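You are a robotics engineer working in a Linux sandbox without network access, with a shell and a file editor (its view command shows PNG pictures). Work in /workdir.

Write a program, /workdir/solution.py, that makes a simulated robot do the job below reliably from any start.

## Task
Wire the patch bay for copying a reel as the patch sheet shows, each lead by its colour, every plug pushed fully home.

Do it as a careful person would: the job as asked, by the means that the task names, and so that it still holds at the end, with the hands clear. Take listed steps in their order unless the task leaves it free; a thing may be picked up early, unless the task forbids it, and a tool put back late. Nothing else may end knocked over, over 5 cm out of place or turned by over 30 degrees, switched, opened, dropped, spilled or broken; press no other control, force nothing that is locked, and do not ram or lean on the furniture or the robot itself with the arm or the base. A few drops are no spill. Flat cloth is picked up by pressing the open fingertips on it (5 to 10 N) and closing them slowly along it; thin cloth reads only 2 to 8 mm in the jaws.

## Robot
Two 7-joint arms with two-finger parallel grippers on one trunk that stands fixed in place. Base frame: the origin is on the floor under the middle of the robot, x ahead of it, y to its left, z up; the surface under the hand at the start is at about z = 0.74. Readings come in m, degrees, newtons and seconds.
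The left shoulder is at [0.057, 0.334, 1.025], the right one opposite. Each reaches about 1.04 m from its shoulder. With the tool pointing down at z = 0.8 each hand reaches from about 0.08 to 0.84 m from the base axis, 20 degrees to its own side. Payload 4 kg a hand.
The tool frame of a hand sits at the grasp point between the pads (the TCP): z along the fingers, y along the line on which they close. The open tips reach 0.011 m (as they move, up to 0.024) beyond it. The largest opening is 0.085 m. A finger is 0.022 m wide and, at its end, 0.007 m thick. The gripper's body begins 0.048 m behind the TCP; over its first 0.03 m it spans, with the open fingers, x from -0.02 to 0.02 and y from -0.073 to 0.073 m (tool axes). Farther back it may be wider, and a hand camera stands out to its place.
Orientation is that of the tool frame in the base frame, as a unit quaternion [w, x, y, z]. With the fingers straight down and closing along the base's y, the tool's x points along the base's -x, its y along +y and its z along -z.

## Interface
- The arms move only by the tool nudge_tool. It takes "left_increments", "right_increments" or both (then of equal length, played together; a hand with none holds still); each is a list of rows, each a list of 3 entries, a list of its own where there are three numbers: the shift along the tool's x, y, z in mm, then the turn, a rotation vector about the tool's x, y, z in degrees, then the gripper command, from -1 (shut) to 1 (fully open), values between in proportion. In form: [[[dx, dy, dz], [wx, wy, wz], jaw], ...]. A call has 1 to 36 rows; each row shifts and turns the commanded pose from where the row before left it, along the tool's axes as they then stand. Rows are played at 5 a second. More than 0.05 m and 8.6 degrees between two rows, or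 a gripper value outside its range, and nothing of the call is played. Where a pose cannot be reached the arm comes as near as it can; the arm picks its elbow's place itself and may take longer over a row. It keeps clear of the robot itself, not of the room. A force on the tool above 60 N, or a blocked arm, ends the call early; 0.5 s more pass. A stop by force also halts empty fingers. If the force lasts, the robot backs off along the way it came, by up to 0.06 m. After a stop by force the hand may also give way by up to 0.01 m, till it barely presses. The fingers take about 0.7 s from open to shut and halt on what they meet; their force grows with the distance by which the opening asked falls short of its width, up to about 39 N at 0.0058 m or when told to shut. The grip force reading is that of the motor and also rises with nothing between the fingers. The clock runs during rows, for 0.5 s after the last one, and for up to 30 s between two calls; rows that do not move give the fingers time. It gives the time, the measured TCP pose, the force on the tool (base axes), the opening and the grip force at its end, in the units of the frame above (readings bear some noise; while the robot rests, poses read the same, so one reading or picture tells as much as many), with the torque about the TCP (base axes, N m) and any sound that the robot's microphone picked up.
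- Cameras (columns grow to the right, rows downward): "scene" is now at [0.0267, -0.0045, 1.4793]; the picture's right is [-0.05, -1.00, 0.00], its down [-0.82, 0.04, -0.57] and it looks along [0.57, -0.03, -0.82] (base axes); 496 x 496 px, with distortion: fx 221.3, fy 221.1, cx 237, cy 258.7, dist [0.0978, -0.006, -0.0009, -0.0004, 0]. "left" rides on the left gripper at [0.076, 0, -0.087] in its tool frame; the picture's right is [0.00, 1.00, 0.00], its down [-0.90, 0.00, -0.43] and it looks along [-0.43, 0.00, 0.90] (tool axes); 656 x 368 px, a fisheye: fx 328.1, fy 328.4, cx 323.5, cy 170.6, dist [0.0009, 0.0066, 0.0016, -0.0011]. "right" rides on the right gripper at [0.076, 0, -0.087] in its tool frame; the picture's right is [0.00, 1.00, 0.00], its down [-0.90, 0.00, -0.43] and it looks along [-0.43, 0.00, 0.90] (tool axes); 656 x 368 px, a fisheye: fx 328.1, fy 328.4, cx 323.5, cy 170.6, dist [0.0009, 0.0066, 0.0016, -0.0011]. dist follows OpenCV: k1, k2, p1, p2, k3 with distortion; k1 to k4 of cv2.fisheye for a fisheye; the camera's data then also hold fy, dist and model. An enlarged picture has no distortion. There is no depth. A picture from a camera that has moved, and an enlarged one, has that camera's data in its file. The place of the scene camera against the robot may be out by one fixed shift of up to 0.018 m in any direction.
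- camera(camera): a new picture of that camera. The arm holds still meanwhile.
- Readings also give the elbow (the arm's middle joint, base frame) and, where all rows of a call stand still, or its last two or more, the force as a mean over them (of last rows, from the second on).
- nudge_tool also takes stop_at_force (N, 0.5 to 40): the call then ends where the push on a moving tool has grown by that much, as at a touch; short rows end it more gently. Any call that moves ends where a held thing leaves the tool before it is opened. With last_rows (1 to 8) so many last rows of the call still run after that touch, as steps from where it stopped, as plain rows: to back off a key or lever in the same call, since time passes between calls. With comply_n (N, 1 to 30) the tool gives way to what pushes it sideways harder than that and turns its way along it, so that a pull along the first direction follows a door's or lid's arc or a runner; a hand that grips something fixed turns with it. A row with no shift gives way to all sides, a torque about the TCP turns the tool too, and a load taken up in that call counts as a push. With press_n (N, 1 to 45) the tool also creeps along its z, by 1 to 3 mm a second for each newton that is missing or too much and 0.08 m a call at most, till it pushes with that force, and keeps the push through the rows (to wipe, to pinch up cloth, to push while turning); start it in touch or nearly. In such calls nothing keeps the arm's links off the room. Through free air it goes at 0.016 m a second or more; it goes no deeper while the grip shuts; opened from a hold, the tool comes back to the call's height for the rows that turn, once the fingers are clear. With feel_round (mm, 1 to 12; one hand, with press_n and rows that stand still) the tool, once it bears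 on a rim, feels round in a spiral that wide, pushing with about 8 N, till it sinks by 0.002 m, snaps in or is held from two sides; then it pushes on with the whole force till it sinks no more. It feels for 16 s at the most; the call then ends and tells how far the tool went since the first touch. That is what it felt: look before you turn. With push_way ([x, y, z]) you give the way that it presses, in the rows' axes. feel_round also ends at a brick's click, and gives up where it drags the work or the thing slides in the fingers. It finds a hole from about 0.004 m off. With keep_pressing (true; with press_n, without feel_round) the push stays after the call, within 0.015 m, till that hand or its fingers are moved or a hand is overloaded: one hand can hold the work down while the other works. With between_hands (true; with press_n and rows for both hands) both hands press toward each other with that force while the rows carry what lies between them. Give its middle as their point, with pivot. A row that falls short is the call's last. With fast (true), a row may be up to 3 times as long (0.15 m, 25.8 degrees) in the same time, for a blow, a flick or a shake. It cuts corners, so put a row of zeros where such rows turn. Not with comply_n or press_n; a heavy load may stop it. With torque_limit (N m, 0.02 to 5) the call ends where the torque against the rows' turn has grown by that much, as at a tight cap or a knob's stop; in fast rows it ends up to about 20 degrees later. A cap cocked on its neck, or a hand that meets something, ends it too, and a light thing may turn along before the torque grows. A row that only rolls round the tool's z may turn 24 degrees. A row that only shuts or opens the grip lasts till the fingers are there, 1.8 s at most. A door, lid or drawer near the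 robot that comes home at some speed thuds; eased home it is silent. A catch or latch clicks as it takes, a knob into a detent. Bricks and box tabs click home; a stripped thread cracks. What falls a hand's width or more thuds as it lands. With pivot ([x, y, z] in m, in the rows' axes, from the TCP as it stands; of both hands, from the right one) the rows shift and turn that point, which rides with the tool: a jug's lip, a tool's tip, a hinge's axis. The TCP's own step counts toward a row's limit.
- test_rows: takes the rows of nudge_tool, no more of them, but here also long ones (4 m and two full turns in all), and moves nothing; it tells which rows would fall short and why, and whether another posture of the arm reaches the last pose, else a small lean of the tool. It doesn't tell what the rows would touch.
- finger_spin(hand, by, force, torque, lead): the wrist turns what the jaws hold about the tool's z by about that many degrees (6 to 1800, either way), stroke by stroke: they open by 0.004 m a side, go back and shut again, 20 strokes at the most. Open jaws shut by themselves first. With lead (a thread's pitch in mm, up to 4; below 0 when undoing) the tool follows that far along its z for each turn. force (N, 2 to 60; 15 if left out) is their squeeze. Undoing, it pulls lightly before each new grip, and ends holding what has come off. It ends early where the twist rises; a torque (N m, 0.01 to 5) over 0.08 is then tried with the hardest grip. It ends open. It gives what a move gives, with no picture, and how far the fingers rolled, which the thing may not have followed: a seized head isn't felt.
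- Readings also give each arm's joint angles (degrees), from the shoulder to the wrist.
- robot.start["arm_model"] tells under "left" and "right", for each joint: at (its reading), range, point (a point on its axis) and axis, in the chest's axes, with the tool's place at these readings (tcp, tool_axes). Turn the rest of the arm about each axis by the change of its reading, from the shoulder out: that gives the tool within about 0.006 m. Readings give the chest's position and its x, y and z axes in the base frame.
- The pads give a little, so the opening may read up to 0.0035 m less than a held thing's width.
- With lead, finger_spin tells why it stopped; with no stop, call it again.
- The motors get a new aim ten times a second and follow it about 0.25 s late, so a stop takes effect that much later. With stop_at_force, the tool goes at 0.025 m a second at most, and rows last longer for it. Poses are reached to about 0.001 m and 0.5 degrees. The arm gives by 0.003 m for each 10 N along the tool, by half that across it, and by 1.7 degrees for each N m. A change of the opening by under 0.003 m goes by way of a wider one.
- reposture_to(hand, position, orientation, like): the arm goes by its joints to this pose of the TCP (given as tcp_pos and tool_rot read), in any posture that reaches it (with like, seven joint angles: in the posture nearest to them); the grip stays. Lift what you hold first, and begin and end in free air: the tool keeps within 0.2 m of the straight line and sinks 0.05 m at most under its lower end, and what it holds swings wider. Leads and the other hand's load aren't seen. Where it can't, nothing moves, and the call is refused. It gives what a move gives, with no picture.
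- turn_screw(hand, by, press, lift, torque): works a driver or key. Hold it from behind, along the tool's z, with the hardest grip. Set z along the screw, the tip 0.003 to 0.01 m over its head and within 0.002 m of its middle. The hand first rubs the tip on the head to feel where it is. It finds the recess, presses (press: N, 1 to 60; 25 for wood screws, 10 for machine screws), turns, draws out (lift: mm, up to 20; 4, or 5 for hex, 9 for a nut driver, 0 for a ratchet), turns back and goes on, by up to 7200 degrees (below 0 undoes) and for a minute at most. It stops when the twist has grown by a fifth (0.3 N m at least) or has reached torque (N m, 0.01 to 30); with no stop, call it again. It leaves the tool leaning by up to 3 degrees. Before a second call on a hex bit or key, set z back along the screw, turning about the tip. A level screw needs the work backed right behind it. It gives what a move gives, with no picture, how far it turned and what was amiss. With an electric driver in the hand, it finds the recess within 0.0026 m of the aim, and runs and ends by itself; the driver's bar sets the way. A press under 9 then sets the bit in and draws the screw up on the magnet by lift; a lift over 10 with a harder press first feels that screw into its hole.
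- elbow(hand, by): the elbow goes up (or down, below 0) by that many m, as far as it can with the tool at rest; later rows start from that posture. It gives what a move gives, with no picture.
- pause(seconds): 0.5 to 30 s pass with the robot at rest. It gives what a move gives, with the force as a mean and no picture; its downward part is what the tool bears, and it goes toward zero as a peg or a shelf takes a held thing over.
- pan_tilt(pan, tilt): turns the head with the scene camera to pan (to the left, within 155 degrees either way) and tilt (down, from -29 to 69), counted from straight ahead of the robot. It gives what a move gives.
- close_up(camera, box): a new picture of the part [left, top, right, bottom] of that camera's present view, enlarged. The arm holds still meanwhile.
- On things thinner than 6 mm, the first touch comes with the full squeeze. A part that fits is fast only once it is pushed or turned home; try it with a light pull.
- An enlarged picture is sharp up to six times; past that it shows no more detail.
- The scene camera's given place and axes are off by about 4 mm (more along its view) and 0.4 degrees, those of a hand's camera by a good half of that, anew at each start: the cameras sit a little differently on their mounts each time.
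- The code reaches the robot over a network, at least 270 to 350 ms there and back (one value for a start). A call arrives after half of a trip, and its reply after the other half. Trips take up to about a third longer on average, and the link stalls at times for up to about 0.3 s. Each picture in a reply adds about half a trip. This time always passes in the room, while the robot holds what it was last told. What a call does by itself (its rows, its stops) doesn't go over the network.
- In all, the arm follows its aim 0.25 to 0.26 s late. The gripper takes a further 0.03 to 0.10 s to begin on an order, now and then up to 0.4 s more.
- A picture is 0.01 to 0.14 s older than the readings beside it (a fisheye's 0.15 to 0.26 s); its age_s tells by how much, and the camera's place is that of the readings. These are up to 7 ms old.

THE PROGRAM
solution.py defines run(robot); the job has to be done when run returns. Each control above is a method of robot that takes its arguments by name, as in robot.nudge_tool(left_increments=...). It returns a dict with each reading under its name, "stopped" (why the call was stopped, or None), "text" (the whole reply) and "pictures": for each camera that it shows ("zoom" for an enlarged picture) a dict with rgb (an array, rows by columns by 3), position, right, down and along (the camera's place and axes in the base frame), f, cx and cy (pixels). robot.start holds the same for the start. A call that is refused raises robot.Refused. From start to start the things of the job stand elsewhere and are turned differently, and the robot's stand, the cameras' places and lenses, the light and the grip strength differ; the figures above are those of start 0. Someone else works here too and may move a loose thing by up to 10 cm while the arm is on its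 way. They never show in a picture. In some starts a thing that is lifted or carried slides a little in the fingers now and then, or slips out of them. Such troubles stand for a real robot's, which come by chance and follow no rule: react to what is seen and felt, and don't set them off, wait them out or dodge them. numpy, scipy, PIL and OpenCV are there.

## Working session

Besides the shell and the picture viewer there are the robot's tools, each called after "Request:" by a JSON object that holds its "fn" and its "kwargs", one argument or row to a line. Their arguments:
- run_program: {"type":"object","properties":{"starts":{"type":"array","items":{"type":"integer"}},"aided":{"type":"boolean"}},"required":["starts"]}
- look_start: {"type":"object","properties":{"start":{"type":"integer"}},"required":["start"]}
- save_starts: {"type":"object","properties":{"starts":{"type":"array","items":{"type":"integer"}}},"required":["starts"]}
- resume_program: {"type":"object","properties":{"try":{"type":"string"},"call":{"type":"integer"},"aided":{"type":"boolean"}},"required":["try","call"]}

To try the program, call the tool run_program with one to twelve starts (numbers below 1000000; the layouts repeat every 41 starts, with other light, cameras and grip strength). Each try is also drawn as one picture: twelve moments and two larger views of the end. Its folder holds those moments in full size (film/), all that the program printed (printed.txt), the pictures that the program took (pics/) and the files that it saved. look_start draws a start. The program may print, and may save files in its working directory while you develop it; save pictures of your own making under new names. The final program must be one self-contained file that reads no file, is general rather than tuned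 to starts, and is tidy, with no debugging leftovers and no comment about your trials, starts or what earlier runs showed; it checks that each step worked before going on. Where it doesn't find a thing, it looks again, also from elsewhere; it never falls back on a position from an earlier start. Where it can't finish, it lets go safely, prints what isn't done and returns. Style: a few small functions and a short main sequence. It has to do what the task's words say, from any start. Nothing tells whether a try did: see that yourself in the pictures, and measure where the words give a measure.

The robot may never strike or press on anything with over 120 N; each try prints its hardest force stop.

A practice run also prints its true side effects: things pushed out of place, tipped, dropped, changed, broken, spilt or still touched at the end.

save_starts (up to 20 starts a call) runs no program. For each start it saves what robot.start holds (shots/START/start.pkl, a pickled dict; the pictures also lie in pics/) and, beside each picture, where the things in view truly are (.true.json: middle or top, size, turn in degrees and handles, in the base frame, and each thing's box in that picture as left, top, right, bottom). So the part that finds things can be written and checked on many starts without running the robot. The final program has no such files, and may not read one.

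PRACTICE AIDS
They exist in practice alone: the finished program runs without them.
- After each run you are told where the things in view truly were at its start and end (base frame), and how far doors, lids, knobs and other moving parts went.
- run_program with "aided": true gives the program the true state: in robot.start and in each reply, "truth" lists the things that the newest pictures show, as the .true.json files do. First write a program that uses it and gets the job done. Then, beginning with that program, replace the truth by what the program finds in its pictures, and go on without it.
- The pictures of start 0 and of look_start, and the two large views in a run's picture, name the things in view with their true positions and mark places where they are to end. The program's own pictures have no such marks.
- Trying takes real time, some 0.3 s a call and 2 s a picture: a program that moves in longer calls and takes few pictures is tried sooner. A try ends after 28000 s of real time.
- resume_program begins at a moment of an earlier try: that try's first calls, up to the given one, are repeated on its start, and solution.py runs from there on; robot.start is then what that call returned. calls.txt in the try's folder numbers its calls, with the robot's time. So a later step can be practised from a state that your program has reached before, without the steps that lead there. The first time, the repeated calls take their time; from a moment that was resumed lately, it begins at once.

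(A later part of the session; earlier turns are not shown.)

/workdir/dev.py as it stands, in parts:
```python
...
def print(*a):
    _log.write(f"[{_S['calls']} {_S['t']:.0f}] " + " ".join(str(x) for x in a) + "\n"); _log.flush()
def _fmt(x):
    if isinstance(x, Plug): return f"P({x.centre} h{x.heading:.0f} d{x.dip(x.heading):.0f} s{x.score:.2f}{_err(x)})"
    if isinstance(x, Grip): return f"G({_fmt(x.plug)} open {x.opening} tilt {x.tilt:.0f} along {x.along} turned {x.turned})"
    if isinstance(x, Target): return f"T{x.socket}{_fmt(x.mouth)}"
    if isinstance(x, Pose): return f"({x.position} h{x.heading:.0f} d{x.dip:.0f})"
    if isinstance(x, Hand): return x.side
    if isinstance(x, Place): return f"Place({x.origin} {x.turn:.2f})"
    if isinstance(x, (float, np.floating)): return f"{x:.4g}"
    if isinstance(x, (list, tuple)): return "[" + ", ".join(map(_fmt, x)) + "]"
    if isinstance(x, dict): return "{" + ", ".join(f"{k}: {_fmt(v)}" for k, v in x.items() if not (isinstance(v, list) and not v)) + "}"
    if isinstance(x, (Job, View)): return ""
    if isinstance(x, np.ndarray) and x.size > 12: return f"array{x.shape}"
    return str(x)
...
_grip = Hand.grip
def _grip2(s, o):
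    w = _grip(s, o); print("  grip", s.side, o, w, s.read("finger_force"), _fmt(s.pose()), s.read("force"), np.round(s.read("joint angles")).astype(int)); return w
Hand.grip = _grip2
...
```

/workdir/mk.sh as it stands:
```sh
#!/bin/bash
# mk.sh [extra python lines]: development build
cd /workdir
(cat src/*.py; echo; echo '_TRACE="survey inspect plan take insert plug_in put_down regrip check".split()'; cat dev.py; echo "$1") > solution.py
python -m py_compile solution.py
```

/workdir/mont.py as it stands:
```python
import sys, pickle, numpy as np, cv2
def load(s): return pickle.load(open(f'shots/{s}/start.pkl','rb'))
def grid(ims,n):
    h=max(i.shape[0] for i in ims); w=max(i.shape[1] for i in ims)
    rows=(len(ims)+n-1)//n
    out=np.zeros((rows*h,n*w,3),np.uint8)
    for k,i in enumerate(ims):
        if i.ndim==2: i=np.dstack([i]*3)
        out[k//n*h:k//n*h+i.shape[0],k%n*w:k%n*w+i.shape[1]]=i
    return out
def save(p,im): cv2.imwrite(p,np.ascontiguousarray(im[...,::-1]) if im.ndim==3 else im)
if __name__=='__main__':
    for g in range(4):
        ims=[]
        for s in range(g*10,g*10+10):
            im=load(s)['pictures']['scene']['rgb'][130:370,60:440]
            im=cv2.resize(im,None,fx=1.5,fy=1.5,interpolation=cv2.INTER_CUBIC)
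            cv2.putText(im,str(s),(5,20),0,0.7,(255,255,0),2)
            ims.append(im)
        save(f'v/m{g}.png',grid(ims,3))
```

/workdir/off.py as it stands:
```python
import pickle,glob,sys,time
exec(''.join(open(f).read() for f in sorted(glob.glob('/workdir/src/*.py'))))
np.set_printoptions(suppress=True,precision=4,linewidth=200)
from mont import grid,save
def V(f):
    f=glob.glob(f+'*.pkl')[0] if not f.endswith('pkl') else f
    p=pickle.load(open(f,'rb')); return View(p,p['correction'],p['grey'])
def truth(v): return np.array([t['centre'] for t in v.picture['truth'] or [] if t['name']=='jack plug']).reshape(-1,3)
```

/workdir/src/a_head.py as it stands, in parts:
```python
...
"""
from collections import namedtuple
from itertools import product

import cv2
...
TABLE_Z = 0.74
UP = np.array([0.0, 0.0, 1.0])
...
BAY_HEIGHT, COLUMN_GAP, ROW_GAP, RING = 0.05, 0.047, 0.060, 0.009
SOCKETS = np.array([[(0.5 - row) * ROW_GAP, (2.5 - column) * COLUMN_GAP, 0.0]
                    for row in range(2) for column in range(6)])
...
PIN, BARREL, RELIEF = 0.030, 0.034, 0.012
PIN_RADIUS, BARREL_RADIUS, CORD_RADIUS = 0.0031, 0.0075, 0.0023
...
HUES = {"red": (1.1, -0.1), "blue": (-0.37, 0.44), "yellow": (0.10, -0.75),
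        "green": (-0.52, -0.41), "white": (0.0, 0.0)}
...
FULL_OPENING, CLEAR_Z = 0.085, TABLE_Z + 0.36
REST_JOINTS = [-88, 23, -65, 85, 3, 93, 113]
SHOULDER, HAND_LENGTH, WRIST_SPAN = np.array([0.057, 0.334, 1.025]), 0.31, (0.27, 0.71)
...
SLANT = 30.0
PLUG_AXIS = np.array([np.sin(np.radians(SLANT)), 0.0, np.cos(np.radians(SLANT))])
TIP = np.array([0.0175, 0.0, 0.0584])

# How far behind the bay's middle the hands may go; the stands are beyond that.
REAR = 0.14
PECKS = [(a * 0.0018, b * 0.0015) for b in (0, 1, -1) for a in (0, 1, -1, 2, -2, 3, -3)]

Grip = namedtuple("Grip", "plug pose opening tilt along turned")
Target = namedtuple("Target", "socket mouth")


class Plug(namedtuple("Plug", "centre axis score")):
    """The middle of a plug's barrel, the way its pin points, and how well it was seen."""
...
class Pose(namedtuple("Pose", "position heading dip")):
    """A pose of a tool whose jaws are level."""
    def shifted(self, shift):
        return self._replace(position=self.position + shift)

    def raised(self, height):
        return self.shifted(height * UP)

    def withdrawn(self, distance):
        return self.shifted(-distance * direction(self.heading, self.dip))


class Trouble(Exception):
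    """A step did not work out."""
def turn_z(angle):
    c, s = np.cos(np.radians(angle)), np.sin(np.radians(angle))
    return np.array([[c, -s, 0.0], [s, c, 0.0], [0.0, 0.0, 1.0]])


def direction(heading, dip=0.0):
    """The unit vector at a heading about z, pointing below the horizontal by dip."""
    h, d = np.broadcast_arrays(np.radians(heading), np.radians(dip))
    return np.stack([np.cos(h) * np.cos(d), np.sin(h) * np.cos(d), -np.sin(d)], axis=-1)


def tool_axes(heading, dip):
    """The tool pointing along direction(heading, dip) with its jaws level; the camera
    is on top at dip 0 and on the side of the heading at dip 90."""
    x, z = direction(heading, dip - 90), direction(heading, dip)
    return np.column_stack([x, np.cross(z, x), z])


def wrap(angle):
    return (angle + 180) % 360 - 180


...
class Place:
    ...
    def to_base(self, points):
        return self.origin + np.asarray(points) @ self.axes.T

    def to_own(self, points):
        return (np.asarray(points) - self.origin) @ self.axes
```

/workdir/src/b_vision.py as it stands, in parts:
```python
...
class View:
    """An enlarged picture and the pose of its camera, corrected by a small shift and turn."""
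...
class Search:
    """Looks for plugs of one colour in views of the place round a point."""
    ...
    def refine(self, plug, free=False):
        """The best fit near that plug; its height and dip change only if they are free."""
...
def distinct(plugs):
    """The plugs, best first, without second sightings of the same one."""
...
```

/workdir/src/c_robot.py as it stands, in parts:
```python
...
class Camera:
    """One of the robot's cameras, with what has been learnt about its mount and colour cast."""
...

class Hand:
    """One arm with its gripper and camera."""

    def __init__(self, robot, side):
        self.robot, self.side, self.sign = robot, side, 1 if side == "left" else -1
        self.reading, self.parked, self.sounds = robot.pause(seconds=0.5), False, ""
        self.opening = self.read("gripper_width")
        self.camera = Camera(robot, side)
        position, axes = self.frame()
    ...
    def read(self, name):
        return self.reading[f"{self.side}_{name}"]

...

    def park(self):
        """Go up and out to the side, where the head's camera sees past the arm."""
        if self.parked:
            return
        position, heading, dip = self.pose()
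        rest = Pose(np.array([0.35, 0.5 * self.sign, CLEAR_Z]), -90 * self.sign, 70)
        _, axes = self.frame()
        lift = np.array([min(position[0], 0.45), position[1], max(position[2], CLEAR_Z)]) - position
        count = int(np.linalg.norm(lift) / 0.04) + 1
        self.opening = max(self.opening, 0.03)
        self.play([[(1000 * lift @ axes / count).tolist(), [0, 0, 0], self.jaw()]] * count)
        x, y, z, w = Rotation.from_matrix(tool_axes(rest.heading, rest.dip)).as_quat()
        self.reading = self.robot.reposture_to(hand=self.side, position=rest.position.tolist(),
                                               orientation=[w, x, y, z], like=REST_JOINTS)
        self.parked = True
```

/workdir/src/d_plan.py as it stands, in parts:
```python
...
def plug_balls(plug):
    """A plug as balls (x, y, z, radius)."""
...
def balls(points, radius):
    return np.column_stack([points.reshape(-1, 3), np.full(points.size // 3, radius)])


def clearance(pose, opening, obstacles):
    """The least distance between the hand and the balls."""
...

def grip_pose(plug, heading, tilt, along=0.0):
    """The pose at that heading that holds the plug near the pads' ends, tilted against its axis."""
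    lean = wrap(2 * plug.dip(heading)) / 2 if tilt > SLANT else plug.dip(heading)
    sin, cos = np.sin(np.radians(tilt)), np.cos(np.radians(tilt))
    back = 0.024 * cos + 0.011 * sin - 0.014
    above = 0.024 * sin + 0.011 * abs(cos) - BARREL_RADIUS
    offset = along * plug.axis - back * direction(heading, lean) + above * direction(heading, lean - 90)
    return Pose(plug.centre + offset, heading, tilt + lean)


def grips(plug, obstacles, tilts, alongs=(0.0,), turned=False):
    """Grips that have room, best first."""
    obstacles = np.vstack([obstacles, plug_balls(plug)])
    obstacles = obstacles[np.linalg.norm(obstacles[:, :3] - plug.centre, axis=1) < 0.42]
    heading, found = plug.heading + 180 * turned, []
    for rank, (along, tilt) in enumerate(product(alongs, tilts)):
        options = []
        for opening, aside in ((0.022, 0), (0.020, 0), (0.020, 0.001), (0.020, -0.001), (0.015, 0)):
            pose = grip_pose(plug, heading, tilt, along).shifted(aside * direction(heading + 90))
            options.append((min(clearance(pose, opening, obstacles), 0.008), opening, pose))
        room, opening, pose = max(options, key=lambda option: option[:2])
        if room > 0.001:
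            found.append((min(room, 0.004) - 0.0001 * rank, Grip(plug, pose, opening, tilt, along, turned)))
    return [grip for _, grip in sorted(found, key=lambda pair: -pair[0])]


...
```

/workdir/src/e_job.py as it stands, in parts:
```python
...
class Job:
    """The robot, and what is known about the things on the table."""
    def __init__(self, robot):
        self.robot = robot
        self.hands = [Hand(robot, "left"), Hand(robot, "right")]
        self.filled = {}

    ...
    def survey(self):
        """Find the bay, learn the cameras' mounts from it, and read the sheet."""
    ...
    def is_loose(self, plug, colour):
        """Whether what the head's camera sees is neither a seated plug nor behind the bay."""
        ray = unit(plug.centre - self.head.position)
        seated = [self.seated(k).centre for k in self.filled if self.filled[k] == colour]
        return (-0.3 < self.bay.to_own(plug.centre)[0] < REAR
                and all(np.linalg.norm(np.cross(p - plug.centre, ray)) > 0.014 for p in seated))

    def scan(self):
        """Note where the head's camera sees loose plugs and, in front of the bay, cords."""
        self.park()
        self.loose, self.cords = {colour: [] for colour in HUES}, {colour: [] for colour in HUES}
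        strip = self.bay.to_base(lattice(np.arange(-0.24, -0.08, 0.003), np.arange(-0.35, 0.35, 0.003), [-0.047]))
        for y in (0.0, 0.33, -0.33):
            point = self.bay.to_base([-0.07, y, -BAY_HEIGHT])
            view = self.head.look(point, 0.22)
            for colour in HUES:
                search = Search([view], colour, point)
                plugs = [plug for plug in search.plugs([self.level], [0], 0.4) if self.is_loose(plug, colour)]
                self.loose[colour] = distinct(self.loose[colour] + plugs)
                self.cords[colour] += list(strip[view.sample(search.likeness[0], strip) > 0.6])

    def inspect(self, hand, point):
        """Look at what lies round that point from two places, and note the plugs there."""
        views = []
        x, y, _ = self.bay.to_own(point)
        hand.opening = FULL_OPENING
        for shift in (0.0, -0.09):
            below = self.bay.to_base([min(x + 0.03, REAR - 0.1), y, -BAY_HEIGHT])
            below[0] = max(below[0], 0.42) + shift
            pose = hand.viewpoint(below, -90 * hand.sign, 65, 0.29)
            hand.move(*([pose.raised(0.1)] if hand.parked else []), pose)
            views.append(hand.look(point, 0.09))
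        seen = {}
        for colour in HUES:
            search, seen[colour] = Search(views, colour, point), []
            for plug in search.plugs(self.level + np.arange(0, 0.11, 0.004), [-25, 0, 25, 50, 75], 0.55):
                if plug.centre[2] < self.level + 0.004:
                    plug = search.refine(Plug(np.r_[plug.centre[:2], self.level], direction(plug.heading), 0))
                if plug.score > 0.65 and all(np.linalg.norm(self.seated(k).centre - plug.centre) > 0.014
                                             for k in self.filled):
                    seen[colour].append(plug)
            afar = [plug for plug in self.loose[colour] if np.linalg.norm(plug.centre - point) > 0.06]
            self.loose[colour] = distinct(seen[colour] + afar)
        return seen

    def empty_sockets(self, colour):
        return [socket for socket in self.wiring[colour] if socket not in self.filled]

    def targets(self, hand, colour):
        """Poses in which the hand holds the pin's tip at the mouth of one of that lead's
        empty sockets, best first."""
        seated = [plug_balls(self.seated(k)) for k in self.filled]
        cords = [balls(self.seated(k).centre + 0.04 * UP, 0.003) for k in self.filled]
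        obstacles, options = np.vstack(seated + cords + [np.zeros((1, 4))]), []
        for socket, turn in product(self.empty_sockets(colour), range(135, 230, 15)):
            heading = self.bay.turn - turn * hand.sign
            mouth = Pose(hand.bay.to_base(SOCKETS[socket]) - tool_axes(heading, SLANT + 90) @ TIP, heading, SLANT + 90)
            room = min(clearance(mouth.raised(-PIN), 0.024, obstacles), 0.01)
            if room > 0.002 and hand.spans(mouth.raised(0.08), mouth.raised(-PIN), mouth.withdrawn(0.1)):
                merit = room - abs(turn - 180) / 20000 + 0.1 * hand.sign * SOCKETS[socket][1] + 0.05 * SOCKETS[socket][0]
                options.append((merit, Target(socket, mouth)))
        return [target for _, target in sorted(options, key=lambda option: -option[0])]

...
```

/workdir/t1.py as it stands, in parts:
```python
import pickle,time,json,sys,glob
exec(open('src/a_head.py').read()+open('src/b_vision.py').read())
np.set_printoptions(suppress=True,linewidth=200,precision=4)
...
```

View /workdir/v/a.png

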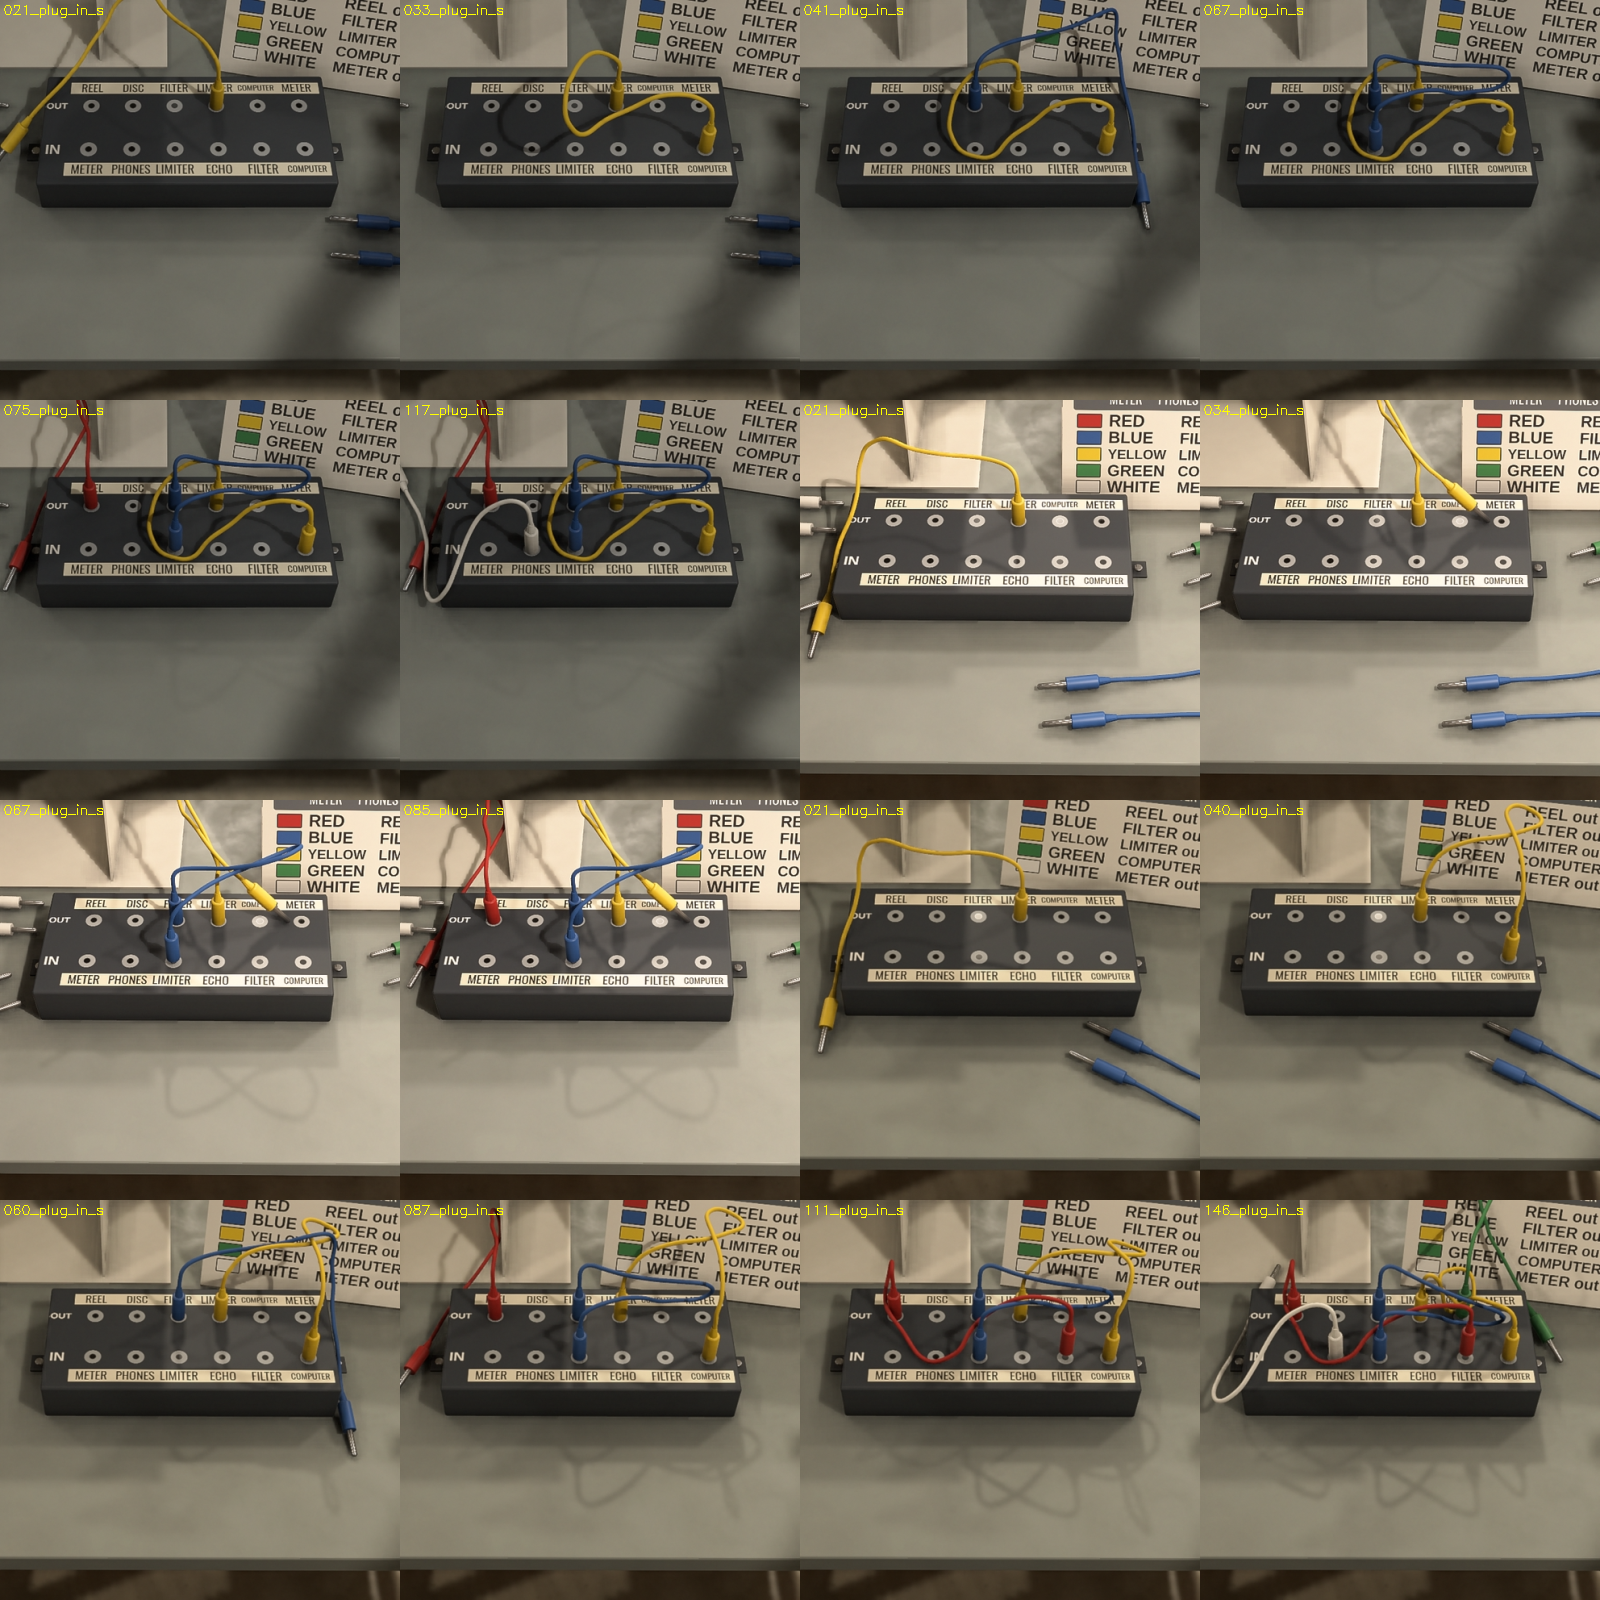

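```bash
cd /workdir; python - <<'E'
exec(open('off.py').read())
import json
for f in sorted(glob.glob('runs/016_start*/*_catch_*.pkl')):
    v=V(f); side='left' if f.endswith('_r.pkl') else 'right'
    p,R=v.picture['frames'][side]; T=truth(v)
    T=T[(T[:,2]>0.76)&(T[:,2]<0.95)&(np.linalg.norm(T[:,:2]-p[:2],axis=1)<0.13)&(abs(T[:,2]-0.798)>0.002)]
    if len(T): print(f[9:],np.round((T[0]-p)@R,3),end=' | ')
print()
# bay places
out=[]
for s in range(40):
    st=pickle.load(open(f'shots/{s}/start.pkl','rb'))
    v=View(st['pictures']['scene'])
    out.append(s)
print(open('lib1.py').read()[:200])
E
ls *.py *.npy *.pkl *.json 2>/dev/null | tr '\n' ' '
```

```text
start0/020_catch_r.pkl [-0.412 -0.011 -0.045] | start0/021_catch_r.pkl [-0.408  0.007 -0.088] | start0/038_catch_r.pkl [-0.404 -0.035 -0.083] | start0/039_catch_r.pkl [-0.408  0.029 -0.033] | start0/040_catch_r.pkl [-0.408 -0.003 -0.054] | start0/050_catch_l.pkl [-0.413  0.017  0.003] | start0/051_catch_l.pkl [-0.414  0.011 -0.047] | start0/052_catch_l.pkl [-0.414  0.005 -0.053] | start0/067_catch_r.pkl [-0.418 -0.037 -0.012] | start0/068_catch_r.pkl [-0.419 -0.021 -0.058] | start0/069_catch_r.pkl [-0.42  -0.009 -0.05 ] | start0/088_catch_r.pkl [-0.474 -0.015 -0.002] | start0/089_catch_r.pkl [-0.474 -0.015 -0.002] | start0/099_catch_l.pkl [-0.411 -0.007 -0.045] | start0/100_catch_l.pkl [-0.41  -0.013 -0.064] | start0/116_catch_l.pkl [-0.396  0.032  0.086] | start1/020_catch_r.pkl [-0.412 -0.004 -0.009] | start1/021_catch_r.pkl [-0.409 -0.005  0.014] | start1/035_catch_l.pkl [-0.414  0.004 -0.037] | start1/036_catch_l.pkl [-0.413  0.009 -0.007] | start1/044_catch_l.pkl [-0.41   0.019 -0.028] | start1/045_catch_l.pkl [-0.409  0.024 -0.009] | start1/062_catch_r.pkl [-0.42  -0.033 -0.008] | start1/063_catch_r.pkl [-0.417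 -0.051 -0.01 ] | start1/071_catch_r.pkl [-0.418 -0.016 -0.02 ] | start1/072_catch_r.pkl [-0.418  0.002 -0.062] | start1/073_catch_r.pkl [-0.417 -0.013 -0.061] | start1/085_catch_r.pkl [-0.376  0.082 -0.086] | start1/086_catch_r.pkl [-0.404  0.078 -0.066] | start1/101_catch_r.pkl [-0.41  -0.008 -0.038] | start1/102_catch_r.pkl [-0.408 -0.014 -0.062] | start1/112_catch_l.pkl [-0.417  0.026 -0.059] | start1/113_catch_l.pkl [-0.419 -0.003 -0.036] | start1/114_catch_l.pkl [-0.418  0.021 -0.046] | start2/020_catch_r.pkl [-0.404 -0.002 -0.116] | start2/021_catch_r.pkl [-0.415  0.01  -0.031] | start2/029_catch_r.pkl [-0.404 -0.047 -0.019] | start2/030_catch_r.pkl [-0.405  0.025 -0.086] | start2/041_catch_l.pkl [-0.411  0.004 -0.076] | start2/042_catch_l.pkl [-0.413 -0.018 -0.046] | start2/043_catch_l.pkl [-0.405  0.081 -0.028] | start2/062_catch_r.pkl [-0.414 -0.035 -0.089] | start2/063_catch_r.pkl [-0.418  0.029 -0.071] | start2/073_catch_l.pkl [-0.416 -0.001 -0.081] | start2/074_catch_l.pkl [-0.419  0.003 -0.059] | start2/082_catch_l.pkl [-0.419 -0.013 -0.075] | start2/083_catch_l.pkl [-0.42   0.028 -0.027] | start2/084_catch_l.pkl [-0.421  0.014 -0.047] | start2/093_catch_r.pkl [-0.411  0.02  -0.073] | start2/109_catch_l.pkl [-0.411  0.012 -0.076] | start2/110_catch_l.pkl [-0.411  0.011  0.006] | start2/118_catch_l.pkl [-0.417 -0.034 -0.064] | start2/119_catch_l.pkl [-0.416  0.038 -0.006] | start3/022_catch_r.pkl [-0.414  0.022 -0.03 ] | start3/023_catch_r.pkl [-0.413  0.02  -0.014] | start3/037_catch_l.pkl [-0.409  0.019  0.023] | start3/038_catch_l.pkl [-0.412  0.028 -0.008] | start3/056_catch_r.pkl [-0.418 -0.006 -0.079] | start3/057_catch_r.pkl [-0.419  0.018 -0.073] | start3/058_catch_r.pkl [-0.421 -0.008 -0.048] | start3/073_catch_r.pkl [-0.413 -0.009 -0.047] | start3/074_catch_r.pkl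 [-0.413 -0.008 -0.048] | start3/089_catch_r.pkl [-0.408  0.024 -0.049] | start3/090_catch_r.pkl [-0.407  0.006 -0.062] | start3/098_catch_l.pkl [-0.417 -0.025 -0.064] | start3/099_catch_l.pkl [-0.418 -0.03  -0.042] | start3/109_catch_r.pkl [-0.412 -0.014 -0.078] | start3/110_catch_r.pkl [-0.415  0.003 -0.004] | start3/111_catch_r.pkl [-0.415 -0.004 -0.043] | 
import time, pickle, json
import cv2
import numpy as np
from scipy.spatial.transform import Rotation
UP=np.array([0,0,1.])
def unit(v): return np.asarray(v,float)/np.linalg.norm(v)
def rot(axis,a):
  
dev.py exp.py g.py gp.py kin0.py lib0.py lib1.py m1.py m2.py m3.py m4.py mont.py off.py old_twohand.py solution.py t1.py t2.py 
```

```bash
cd /workdir; cp src/e_job.py old_onehand.py; cp src/d_plan.py old_plan.py; python - <<'E'
import re
h=open('src/a_head.py').read()
h=h.replace('TIP = np.array([0.0175, 0.0, 0.0584])','TIP = np.array([0.0195, 0.0, 0.0619])')
h=h.replace('''PECKS = [(a * 0.0018, b * 0.0015) for b in (0, 1, -1) for a in (0, 1, -1, 2, -2, 3, -3)]
''','''
# Where a pin feels for its socket, and where it comes down between the cords on each try.
PECKS = [(a * 0.0018, 0.0, 0.0) for a in (0, 1, -1, 2, -2, 3, -3, 4, -4)]
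PECKS += [(a * 0.0018, b * 0.0016, 0.0) for a in (0, 1, -1, 2, -2) for b in (1, -1)]
DIVES = [(0.0, 0.0, 0.0), (0.03, 0.0, 0.0), (0.0, 0.025, 0.0), (0.0, -0.025, 0.0), (-0.03, 0.0, 0.0)]
''')
h=h.replace('''Grip = namedtuple("Grip", "plug pose opening tilt along turned")
Target = namedtuple("Target", "socket mouth")
''','''Grip = namedtuple("Grip", "plug pose opening tilt")
''')
open('src/a_head.py','w').write(h)

c=open('src/c_robot.py').read()
c=c[:c.index('class Hand:')]+'''class Arms:
    """Plays rows on one hand or both, and keeps the latest readings and what was heard."""

    def __init__(self, robot):
        self.robot, self.reading, self.sounds = robot, robot.pause(seconds=0.5), ""

    def play(self, rows, **stops):
        """Play {hand: rows}; tells whether they were stopped."""
        for first in range(0, max(map(len, rows.values())), 36):
            self.reading = self.robot.nudge_tool(**{f"{hand.side}_increments": rows[hand][first:first + 36]
                                                    for hand in rows}, **stops)
            self.sounds += self.reading.get("heard") or ""
            for hand in rows:
                hand.parked = False
            if self.reading["stopped"]:
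                return True
        return False

    def move(self, ways, step=0.04, **stops):
        """Take each hand of {hand: poses} through free air by way of its poses, in step."""
        counts = np.max([hand.counts(poses, step) for hand, poses in ways.items()], axis=0)
        stopped = self.play({hand: hand.rows(poses, counts) for hand, poses in ways.items()}, **stops)
        for hand, poses in ways.items():
            if stopped or np.linalg.norm(hand.frame()[0] - poses[-1].position) > 0.015:
                raise Trouble(f"the {hand.side} hand did not get where it was sent")

    def carry(self, ways):
        """Move slowly, and stop if a cord catches on something."""
        self.move(ways, stop_at_force=6)


class Hand:
    """One arm with its gripper and camera."""

    def __init__(self, arms, side):
        self.arms, self.robot, self.side, self.sign = arms, arms.robot, side, 1 if side == "left" else -1
        self.opening, self.parked = self.read("gripper_width"), False
        self.camera = Camera(self.robot, side)
        position, axes = self.frame()
        self.mount = (self.camera.position - position) @ axes, axes.T @ self.camera.axes
        self.bay, self.tilt = None, SLANT

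    def read(self, name):
        return self.arms.reading[f"{self.side}_{name}"]

    def frame(self):
        w, x, y, z = self.read("tool_rot")
        return np.array(self.read("tcp_pos")), Rotation.from_quat([x, y, z, w]).as_matrix()

    def pose(self):
        position, axes = self.frame()
        heading = np.degrees(np.arctan2(axes[0, 1], -axes[1, 1]))
        dip = np.degrees(np.arctan2(-axes[2, 2], axes[:, 2] @ direction(heading)))
        return Pose(position, heading, dip)

    def holds(self):
        return self.opening == 0 and 0.004 < self.read("gripper_width") < 0.0165

    def jaw(self):
        return float(np.clip(2 * self.opening / FULL_OPENING - 1, -1, 1))

    def legs(self, poses):
        """The way through these poses as (start, change) pairs of x, y, z, heading and dip,
        with the headings kept within the turn that the wrist can cover."""
        stations = [np.r_[pose.position, wrap(pose.heading + 60 * self.sign) - 60 * self.sign, pose.dip]
                    for pose in (self.pose(), *poses)]
        return list(zip(stations, np.diff(stations, axis=0)))

    def counts(self, poses, step, turn=7.5):
        """How many rows each leg of the way takes."""
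        return [int(max(np.linalg.norm(change[:3]) / step, np.linalg.norm(change[3:]) / turn)) + 1
                for _, change in self.legs(poses)]

    def rows(self, poses, counts):
        (position, axes), rows = self.frame(), []
        for (start, change), count in zip(self.legs(poses), counts):
            for between in start + np.arange(1, count + 1)[:, None] / count * change:
                new_axes = tool_axes(*between[3:])
                spin = Rotation.from_matrix(axes.T @ new_axes).as_rotvec(degrees=True)
                rows.append([(1000 * (between[:3] - position) @ axes).tolist(), spin.tolist(), self.jaw()])
                position, axes = between[:3], new_axes
        return rows

    def spans(self, *poses):
        """Whether the wrist is neither too near to the shoulder nor too far from it."""
        shoulder = SHOULDER * [1, self.sign, 1]
        return all(WRIST_SPAN[0] < np.linalg.norm(pose.withdrawn(HAND_LENGTH).position - shoulder) < WRIST_SPAN[1]
                   for pose in poses)

    def reaches(self, *poses):
        rows = {f"{self.side}_increments": self.rows(poses, self.counts(poses, 0.25, 60))}
        return self.spans(*poses) and "short" not in self.robot.test_rows(**rows)["text"]

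    def move(self, *poses, step=0.04):
        self.arms.move({self: poses}, step)

    def carry(self, *poses):
        self.arms.carry({self: poses})

    def glide(self, shift):
        """Move by the shift so smoothly that what hangs from the hand does not begin to swing."""
        self.move(*[self.pose().shifted((1 - np.cos(a)) / 2 * shift) for a in np.linspace(0, np.pi, 36)])

    def settle(self, pose, within=0.0003):
        """Go to the pose and take out what error is left."""
        for _ in range(4):
            self.move(pose)
            if np.linalg.norm(self.frame()[0] - pose.position) < within:
                break

    def press(self, rise, force):
        """Go up or down slowly until the push has grown by that force."""
        poses = [self.pose().raised(rise)]
        self.arms.play({self: self.rows(poses, self.counts(poses, 0.002))}, stop_at_force=force)

    def grip(self, opening):
        self.opening = opening
        self.arms.play({self: [[[0, 0, 0], [0, 0, 0], self.jaw()]]})

    def look(self, point, radius):
        position, axes = self.frame()
        self.camera.position, self.camera.axes = position + axes @ self.mount[0], axes @ self.mount[1]
        return self.camera.look(point, radius)

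    def viewpoint(self, point, heading, dip, distance):
        """The pose at which the camera faces the point from that distance."""
        offset, axes = self.mount
        return Pose(point - tool_axes(heading, dip) @ (offset + distance * axes[:, 2]), heading, dip)

    def park(self):
        """Go up and out to the side, where the head's camera sees past the arm."""
        if self.parked:
            return
        position, axes = self.frame()
        lift = np.array([min(position[0], 0.45), position[1], max(position[2], CLEAR_Z)]) - position
        count = int(np.linalg.norm(lift) / 0.04) + 1
        self.opening = max(self.opening, 0.03)
        self.arms.play({self: [[(1000 * lift @ axes / count).tolist(), [0, 0, 0], self.jaw()]] * count})
        rest = Pose(np.array([0.35, 0.5 * self.sign, CLEAR_Z]), -90 * self.sign, 70)
        x, y, z, w = Rotation.from_matrix(tool_axes(rest.heading, rest.dip)).as_quat()
        for _ in range(2):
            try:
                self.arms.reading = self.robot.reposture_to(hand=self.side, position=rest.position.tolist(),
                                                            orientation=[w, x, y, z], like=REST_JOINTS)
                break
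            except self.robot.Refused:
                self.arms.play({self: self.rows([rest], self.counts([rest], 0.04))})
        self.parked = True
'''
open('src/c_robot.py','w').write(c)

d=open('src/d_plan.py').read()
d=d[:d.index('def grip_pose')]+'''def grip_pose(plug, heading, tilt, along=0.0):
    """The pose at that heading that holds the plug near the pads' ends, tilted against its axis."""
    lean = plug.dip(heading)
    sin, cos = np.sin(np.radians(tilt)), np.cos(np.radians(tilt))
    back = 0.024 * cos + 0.011 * sin - 0.010
    above = 0.024 * sin + 0.011 * abs(cos) - BARREL_RADIUS
    offset = along * plug.axis - back * direction(heading, lean) + above * direction(heading, lean - 90)
    return Pose(plug.centre + offset, heading, tilt + lean)


def grips(plug, obstacles, tilts, alongs=(0.0,)):
    """Grips that have room, best first."""
    obstacles = np.vstack([obstacles, plug_balls(plug)])
    obstacles = obstacles[np.linalg.norm(obstacles[:, :3] - plug.centre, axis=1) < 0.42]
    found = []
    for rank, (along, tilt) in enumerate(product(alongs, tilts)):
        options = []
        for opening, aside in ((0.022, 0), (0.020, 0), (0.020, 0.001), (0.020, -0.001), (0.015, 0)):
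            pose = grip_pose(plug, plug.heading, tilt, along).shifted(aside * direction(plug.heading + 90))
            options.append((min(clearance(pose, opening, obstacles), 0.008), opening, pose))
        room, opening, pose = max(options, key=lambda option: option[:2])
        if room > 0.001:
            found.append((min(room, 0.003) - 0.0001 * rank, Grip(plug, pose, opening, tilt)))
    return [grip for _, grip in sorted(found, key=lambda pair: -pair[0])]
'''
open('src/d_plan.py','w').write(d)

e=open('src/e_job.py').read()
e=e.replace('''        self.robot = robot
        self.hands = [Hand(robot, "left"), Hand(robot, "right")]
''','''        self.robot, self.arms = robot, Arms(robot)
        self.hands = [Hand(self.arms, "left"), Hand(self.arms, "right")]
''')
e=e.replace('''    def park(self):
''','''    def other(self, hand):
        return self.hands[hand is self.hands[0]]

    def park(self):
''')
a=e.index('    def scan(self)'); b=e.index('    def inspect(')
e=e[:a]+'''    def scan(self):
        """Note where the head's camera sees loose plugs."""
        self.park()
        self.loose = {colour: [] for colour in HUES}
        for y in (0.0, 0.33, -0.33):
            point = self.bay.to_base([-0.07, y, -BAY_HEIGHT])
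            view = self.head.look(point, 0.22)
            for colour in HUES:
                plugs = Search([view], colour, point).plugs([self.level], [0], 0.4)
                self.loose[colour] = distinct(self.loose[colour] + [p for p in plugs if self.is_loose(p, colour)])

'''+e[b:]
e=e[:e.index('    def targets(')]+'''    def mouth(self, hand, socket):
        """The best pose in which the hand holds the pin's tip at the socket's mouth, or None."""
        seated = [self.seated(k) for k in self.filled if k != socket]
        obstacles = np.vstack([*map(plug_balls, seated), *[balls(p.centre + 0.04 * UP, 0.003) for p in seated],
                               np.zeros((1, 4))])
        options = []
        for turn in range(110, 230, 10):
            heading = self.bay.turn - turn * hand.sign
            pose = Pose(hand.bay.to_base(SOCKETS[socket]) - tool_axes(heading, SLANT + 90) @ TIP, heading, SLANT + 90)
            room = min(clearance(pose.raised(-PIN), 0.024, obstacles), 0.01)
            if room > 0.002 and hand.spans(pose.raised(0.07), pose.raised(-PIN)):
                options.append((room - abs(turn - 180) / 20000, pose))
        return max(options, key=lambda option: option[0])[1] if options else None

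    def all_grips(self, hand, plugs):
        """The hand's grips on the plugs, best first: at the slant if there is room, else from above."""
        plugs = sorted(plugs, key=lambda plug: plug.centre[0] - 0.5 * plug.score)
        around = [self.obstacles(but=plug) for plug in plugs]
        for plug, obstacles in zip(plugs, around):
            if plug.axis[2] == 0 and abs(wrap(plug.heading + 90 * hand.sign)) < 80:
                yield from grips(plug, obstacles, [SLANT])
        for alongs in ([0.0], [-0.006, 0.014, 0.036]):
            for plug, obstacles in zip(plugs, around):
                tilts = [np.clip(dip - plug.dip(plug.heading), 50, 130) for dip in (80, 60, 100)]
                yield from grips(plug, obstacles, tilts, alongs)

    def hands_for(self, plug):
        """The hands that reach the plug, the better suited one first."""
        able = [hand for hand in self.hands
                if any(hand.spans(grip_pose(plug, plug.heading, tilt)) for tilt in (SLANT, 60, 80, 100))]
        return sorted(able, key=lambda hand: hand.sign * (plug.axis[1] - 4 * plug.centre[1]))

    def pick_up(self, colour):
        """Find a loose plug of that colour and grip it."""
        self.scan()
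        for rough in self.loose[colour][:3]:
            for hand in self.hands_for(rough):
                self.other(hand).park()
                plugs = self.inspect(hand, rough.centre)[colour][:2]
                if not plugs:
                    break
                for grip in self.all_grips(hand, plugs):
                    if hand.reaches(grip.pose.raised(0.15), grip.pose, *self.way_up(hand, grip.pose, grip.tilt)):
                        return self.take(hand, grip, colour)
        raise Trouble(f"no {colour} plug can be found that a hand can grip")

    def take(self, hand, grip, colour):
        """Go down to the plug, see that it is still there, and grip it."""
        hand.opening = grip.opening + 0.015
        hand.move(grip.pose.raised(0.15), grip.pose.raised(0.045))
        now = Search([hand.look(grip.plug.centre, 0.05)], colour, grip.plug.centre).refine(grip.plug)
        print("  relook", round(now.score, 2), 1000 * (now.centre - grip.plug.centre), wrap(now.heading - grip.plug.heading))
        if now.score < 0.5 or np.linalg.norm(now.centre - grip.plug.centre) > 0.005:
            raise Trouble(f"the {colour} plug has moved")
        hand.opening = grip.opening
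        hand.settle(grip.pose.raised(0.018), 0.0006)
        hand.press(-0.021 if grip.plug.axis[2] == 0 else -0.019, 3)
        self.close(hand, grip.tilt)

    def close(self, hand, tilt=SLANT):
        hand.grip(0.0)
        self.held(hand)
        hand.tilt = tilt
        if not hand.holds() or (tilt == SLANT and hand.read("gripper_width") < 0.012):
            self.release(hand)
            raise Trouble(f"the {hand.side} hand has missed the plug")

    def release(self, hand):
        hand.grip(0.026)
        pose = hand.pose()
        hand.move(pose.withdrawn(0.08) if pose.dip > 60 else pose.raised(0.1), step=0.025)
        hand.park()

    def held(self, hand):
        position, axes = hand.frame()
        hand.look(position + axes @ (TIP - 0.038 * PLUG_AXIS), 0.045)

    def unplug(self, colour):
        """Draw out the one plug of a lead that is in, so as to lift the lead by it."""
        socket, = set(self.wiring[colour]) & set(self.filled)
        self.park()
        for hand in sorted(self.hands, key=lambda hand: -hand.sign * self.seated(socket).centre[1]):
            mouth = self.mouth(hand, socket)
            if mouth:
                hand.opening = 0.026
                hand.move(mouth.withdrawn(0.08).raised(0.1), mouth.withdrawn(0.08).raised(-PIN))
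                hand.carry(mouth.raised(-PIN))
                del self.filled[socket]
                self.close(hand)
                return hand.press(PIN + 0.01, 35)
        raise Trouble(f"no hand reaches socket {socket}")

    def over(self, hand, point, tilt):
        """The pose from which a lead's free plug hangs with its middle at the point."""
        heading = self.bay.turn - 85 * hand.sign
        steep = np.clip((tilt - SLANT) / 60, 0, 1)
        return Pose(point + (0.05 - 0.065 * steep) * direction(heading) + (0.405 + 0.025 * steep) * UP, heading, 0.0)

    def way_up(self, hand, start, tilt):
        """The poses that lift a lead by one plug until the other hangs in front of the bay."""
        end, up = self.over(hand, self.bay.to_base(HANG), tilt), start.raised(0.12)
        return [up, end._replace(position=np.r_[end.position[0], up.position[1], end.position[2]]), end]

    def calm(self, holder):
        """Stop the hanging plug's swing against the bay's front, and ease it away again."""
        ahead = direction(self.bay.turn)
        holder.move(holder.pose().shifted(0.085 * ahead), step=0.006)
        self.robot.pause(seconds=3)
        holder.glide(-0.04 * ahead)
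        holder.glide(-0.045 * ahead)

    def sight_hanging(self, hand, colour):
        """The hanging plug as the hand sees it from two sides, or None."""
        point, views = self.bay.to_base(HANG), []
        hand.opening = FULL_OPENING
        for turn, distance in ((145, 0.24), (205, 0.22)):
            pose = hand.viewpoint(point, self.bay.turn - turn * hand.sign, SLANT + 90, distance)
            hand.move(*([pose.raised(0.1)] if hand.parked else []), pose)
            views.append(hand.look(point, 0.07))
        plugs = Search(views, colour, point).plugs(point[2] + np.arange(-0.06, 0.07, 0.003), [90, 75, 60], 0.5)
        return plugs[0] if plugs else None

    def catch(self, holder, colour):
        """Lift the lead, and grip its hanging plug with the other hand."""
        hand = self.other(holder)
        hand.park()
        holder.carry(*self.way_up(holder, holder.pose(), holder.tilt)[2 * (holder.frame()[0][2] > CLEAR_Z + 0.05):])
        for _ in range(3):
            self.calm(holder)
            plug = self.sight_hanging(hand, colour)
            if plug and plug.score > 0.75 and plug.axis[2] < -0.93:
                break
            rise = self.bay.to_base(HANG)[2] - plug.centre[2] if plug else 0.0
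            holder.move(holder.pose().raised(rise), step=0.006)
        else:
            hand.park()
            self.lay_down(holder)
            raise Trouble(f"the {colour} plug does not hang still and free")
        pose = grip_pose(plug, self.bay.turn - 180 * hand.sign, SLANT)
        hand.opening = 0.04
        hand.move(pose.shifted(0.05 * direction(pose.heading)), pose.shifted(0.02 * direction(pose.heading)))
        hand.settle(pose)
        now = Search([hand.look(plug.centre, 0.045)], colour, plug.centre).refine(plug)
        print("  relook", _fmt(now), 1000 * (now.centre - plug.centre))
        self.close(hand)

    def lay_down(self, hand):
        """Lower the held plug on to the table in front of the bay, and let go."""
        here = hand.pose()
        y = hand.sign * min(hand.sign * self.bay.to_own(here.position)[1] + 0.2 * (here.position[2] > CLEAR_Z), 0.22)
        spot = Plug(self.bay.to_base([-0.16, y, BARREL_RADIUS - BAY_HEIGHT]), direction(self.bay.turn - 90 * hand.sign), 1)
        down = grip_pose(spot, spot.heading, max(hand.tilt, 45))
        up = here.raised(max(TABLE_Z + 0.18 - here.position[2], 0))
        try:
            hand.carry(up, up._replace(position=np.r_[down.position[0], up.position[1:]]), down.raised(0.1), down.raised(0.03))
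            hand.press(-0.035, 3)
        finally:
            self.release(hand)

    def find_socket(self, hand, mouth):
        """Peck round the socket until the pin goes in."""
        height = 0.008
        for offset in PECKS:
            hand.settle(mouth.raised(height).shifted(turn_z(mouth.heading) @ offset))
            hand.press(-height - 0.012, 9)
            height = hand.frame()[0][2] - mouth.position[2]
            print("peck", offset, round(1000 * height, 1), hand.read("force"))
            if height < -0.007:
                return
            hand.move(hand.pose().raised(0.004))
            height += 0.004
        raise Trouble("the pin does not find its socket")

    def snaps(self, hand):
        """Push the plug down; tells whether it was heard to snap home."""
        hand.press(-0.028, 30)
        print("home", round(1000 * (hand.frame()[0][2] - self.bay.origin[2]), 1), hand.read("force"), self.arms.sounds)
        return "snap" in self.arms.sounds

    def insert(self, hand, mouth):
        """Push the held plug home. If a cord gets under it, come down again from another side."""
        for dive in DIVES:
            aside = mouth.shifted(turn_z(mouth.heading) @ dive)
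            hand.carry(aside.raised(0.07), aside.raised(0.01), mouth.raised(0.01))
            self.held(hand)
            self.arms.sounds = ""
            self.find_socket(hand, mouth)
            if self.snaps(hand):
                return
            if not any(dive):
                hand.grip(0.022)
                hand.move(hand.pose().raised(0.005))
                self.close(hand)
                mouth = mouth.raised(0.005)
                if self.snaps(hand):
                    return
            mouth = mouth._replace(position=np.r_[hand.frame()[0][:2], mouth.position[2]])
            hand.press(0.045, 25)
        raise Trouble("the plug does not snap home")

    def plug_first(self, hand, holder, colour):
        """The lower hand plugs in while the other follows it with the lead's other end."""
        sockets = sorted(self.wiring[colour], key=lambda k: (-hand.sign * SOCKETS[k][1], k))
        pairs = [pair for pair in (sockets, sockets[::-1]) if self.mouth(hand, pair[0]) and self.mouth(holder, pair[1])]
        if not pairs:
            raise Trouble(f"the hands do not reach the {colour} lead's sockets")
        socket = pairs[0][0]
        mouth, here, hung = self.mouth(hand, socket), hand.pose(), holder.pose()
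        way = [here.raised(mouth.position[2] + 0.07 - here.position[2]), mouth.raised(0.07)]
        beside = [Pose(pose.position + [0.0, 0.09 * holder.sign, 0.22], self.bay.turn - 60 * holder.sign, 0.0) for pose in way]
        try:
            self.arms.carry({hand: way, holder: beside})
            self.insert(hand, mouth)
            self.filled[socket] = colour
        except Trouble:
            if hand.holds() and holder.holds():
                self.arms.carry({hand: [hand.pose().raised(0.07), way[0], here], holder: [holder.pose(), beside[0], hung]})
                self.release(hand)
            raise
        self.release(hand)

    def plug_second(self, hand, colour):
        socket, = self.empty_sockets(colour)
        mouth = self.mouth(hand, socket)
        try:
            if not mouth:
                raise Trouble(f"the {hand.side} hand does not reach socket {socket}")
            self.insert(hand, mouth)
        except Trouble:
            if hand.holds():
                self.lay_down(hand)
            raise
        self.filled[socket] = colour
        self.release(hand)

    def step(self, colour):
        """Do what comes next for that lead, by what the hands hold and what is plugged in."""
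        holding = sorted((hand for hand in self.hands if hand.holds()), key=lambda hand: hand.frame()[0][2])
        one_is_in = len(self.empty_sockets(colour)) == 1
        if not holding:
            (self.unplug if one_is_in else self.pick_up)(colour)
        elif len(holding) == 1:
            (self.plug_second if one_is_in else self.catch)(holding[0], colour)
        elif holding[1].tilt == SLANT:
            self.plug_first(*holding, colour)
        else:
            self.lay_down(holding[1])

    def next_lead(self, tries):
        """The unfinished lead that has been tried least; of those, the one that lies nearest."""
        self.scan()
        nearest = {colour: min([plug.centre[0] for plug in self.loose[colour][:2]] + [9]) for colour in HUES}
        return min((colour for colour in HUES if self.empty_sockets(colour)),
                   key=lambda colour: (tries[colour], nearest[colour] + (colour == "white")), default=None)

    def wire(self, colour):
        """Plug in both ends of the lead, or leave it after a few troubles."""
        troubles = 0
        while self.empty_sockets(colour) and troubles < 3:
            try:
                self.step(colour)
            except Trouble as trouble:
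                print("Not done:", trouble)
                troubles += 1
        for hand in sorted(self.hands, key=lambda hand: hand.frame()[0][2]):
            if hand.holds():
                with suppress(Trouble):
                    self.lay_down(hand)


def run(robot):
    job = Job(robot)
    job.survey()
    tries = dict.fromkeys(HUES, 0)
    while (colour := job.next_lead(tries)) and tries[colour] < 1:
        tries[colour] += 1
        job.wire(colour)
    print("FILLED", len(job.filled))
'''
open('src/e_job.py','w').write(e)
h=open('src/a_head.py').read()
h=h.replace('from collections import namedtuple\n','from collections import namedtuple\nfrom contextlib import suppress\n')
h=h.replace('REAR = 0.14\n','REAR = 0.14\n\n# Where, from the bay, the middle of a hanging plug is to be.\nHANG = np.array([-0.14, 0.0, 0.017])\n')
open('src/a_head.py','w').write(h)
m=open('mk.sh').read()
m=re.sub(r'_TRACE="[^"]*"','_TRACE="survey scan inspect pick_up take unplug catch sight_hanging lay_down insert plug_first plug_second wire check"',m)
open('mk.sh','w').write(m)
d=open('dev.py').read()
d=d.replace('''    if isinstance(x, Target): return f"T{x.socket}{_fmt(x.mouth)}"\n''','').replace(' along {x.along} turned {x.turned}','')
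d=d.replace('w = _grip(s, o); print("  grip", s.side, o, w,','_grip(s, o); w = s.read("gripper_width"); print("  grip", s.side, o, w,')
open('dev.py','w').write(d)
E
cat > br.sh <<'E'
#!/bin/bash
# brief log
grep -E "> wire|> take|> unplug|> lay_down|< sight|> insert|peck|home|EXTRA|FORCE|REFUSED|Not done|FILLED|Error" runs/$1/log.txt | grep -v "{'heard': 'snap'}" | python -c "
import sys,re
pk=0; out=''
for l in sys.stdin:
    l=l.strip()
    if 'peck' in l: pk+=1; last=l; continue
    if pk>1: out+=' pecks %d'%pk
    pk=0
    l=re.sub(r'(\d\.\d\d\d)\d+',r'\1',l); l=re.sub(r' +',' ',l); l=re.sub(r'cpu.*','',l); l=re.sub('; the commanded pose.*','',l).replace('nudge_tool','').replace('the force on the tool changed by as much as was asked','force')
    if '> wire' in l: print(out); out=l; continue
    tag=re.match(r'\[(\d+) ',l); l=re.sub(r'^\[\d+ \d+\] [<>]? ?','',l)
    l=re.sub(r'take \[(\w)\w+, G\(P\(\[[^]]*\] (h\S+ d\S+ s\S+).* tilt (\d+).*',r'take \1 \2 t\3',l)
    l=re.sub(r'sight_hanging P\(\[[^]]* (\S+) ?\] h\S+',r'hang z\1',l)
    l=re.sub(r'insert \[(\w)\w+, \(\[[^]]*\] (h\S+).*',r'ins \1 \2',l)
    l=re.sub(r'home (\S+) \[[^]]*\]',r'home \1',l)
    if 'Not done' in l or 'EXTRA' in l: l='@'+tag.group(1)+' '+l
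    out+=' | '+l[:130]
print(out)
"
E
./mk.sh && echo ok
```

```text
ok
```

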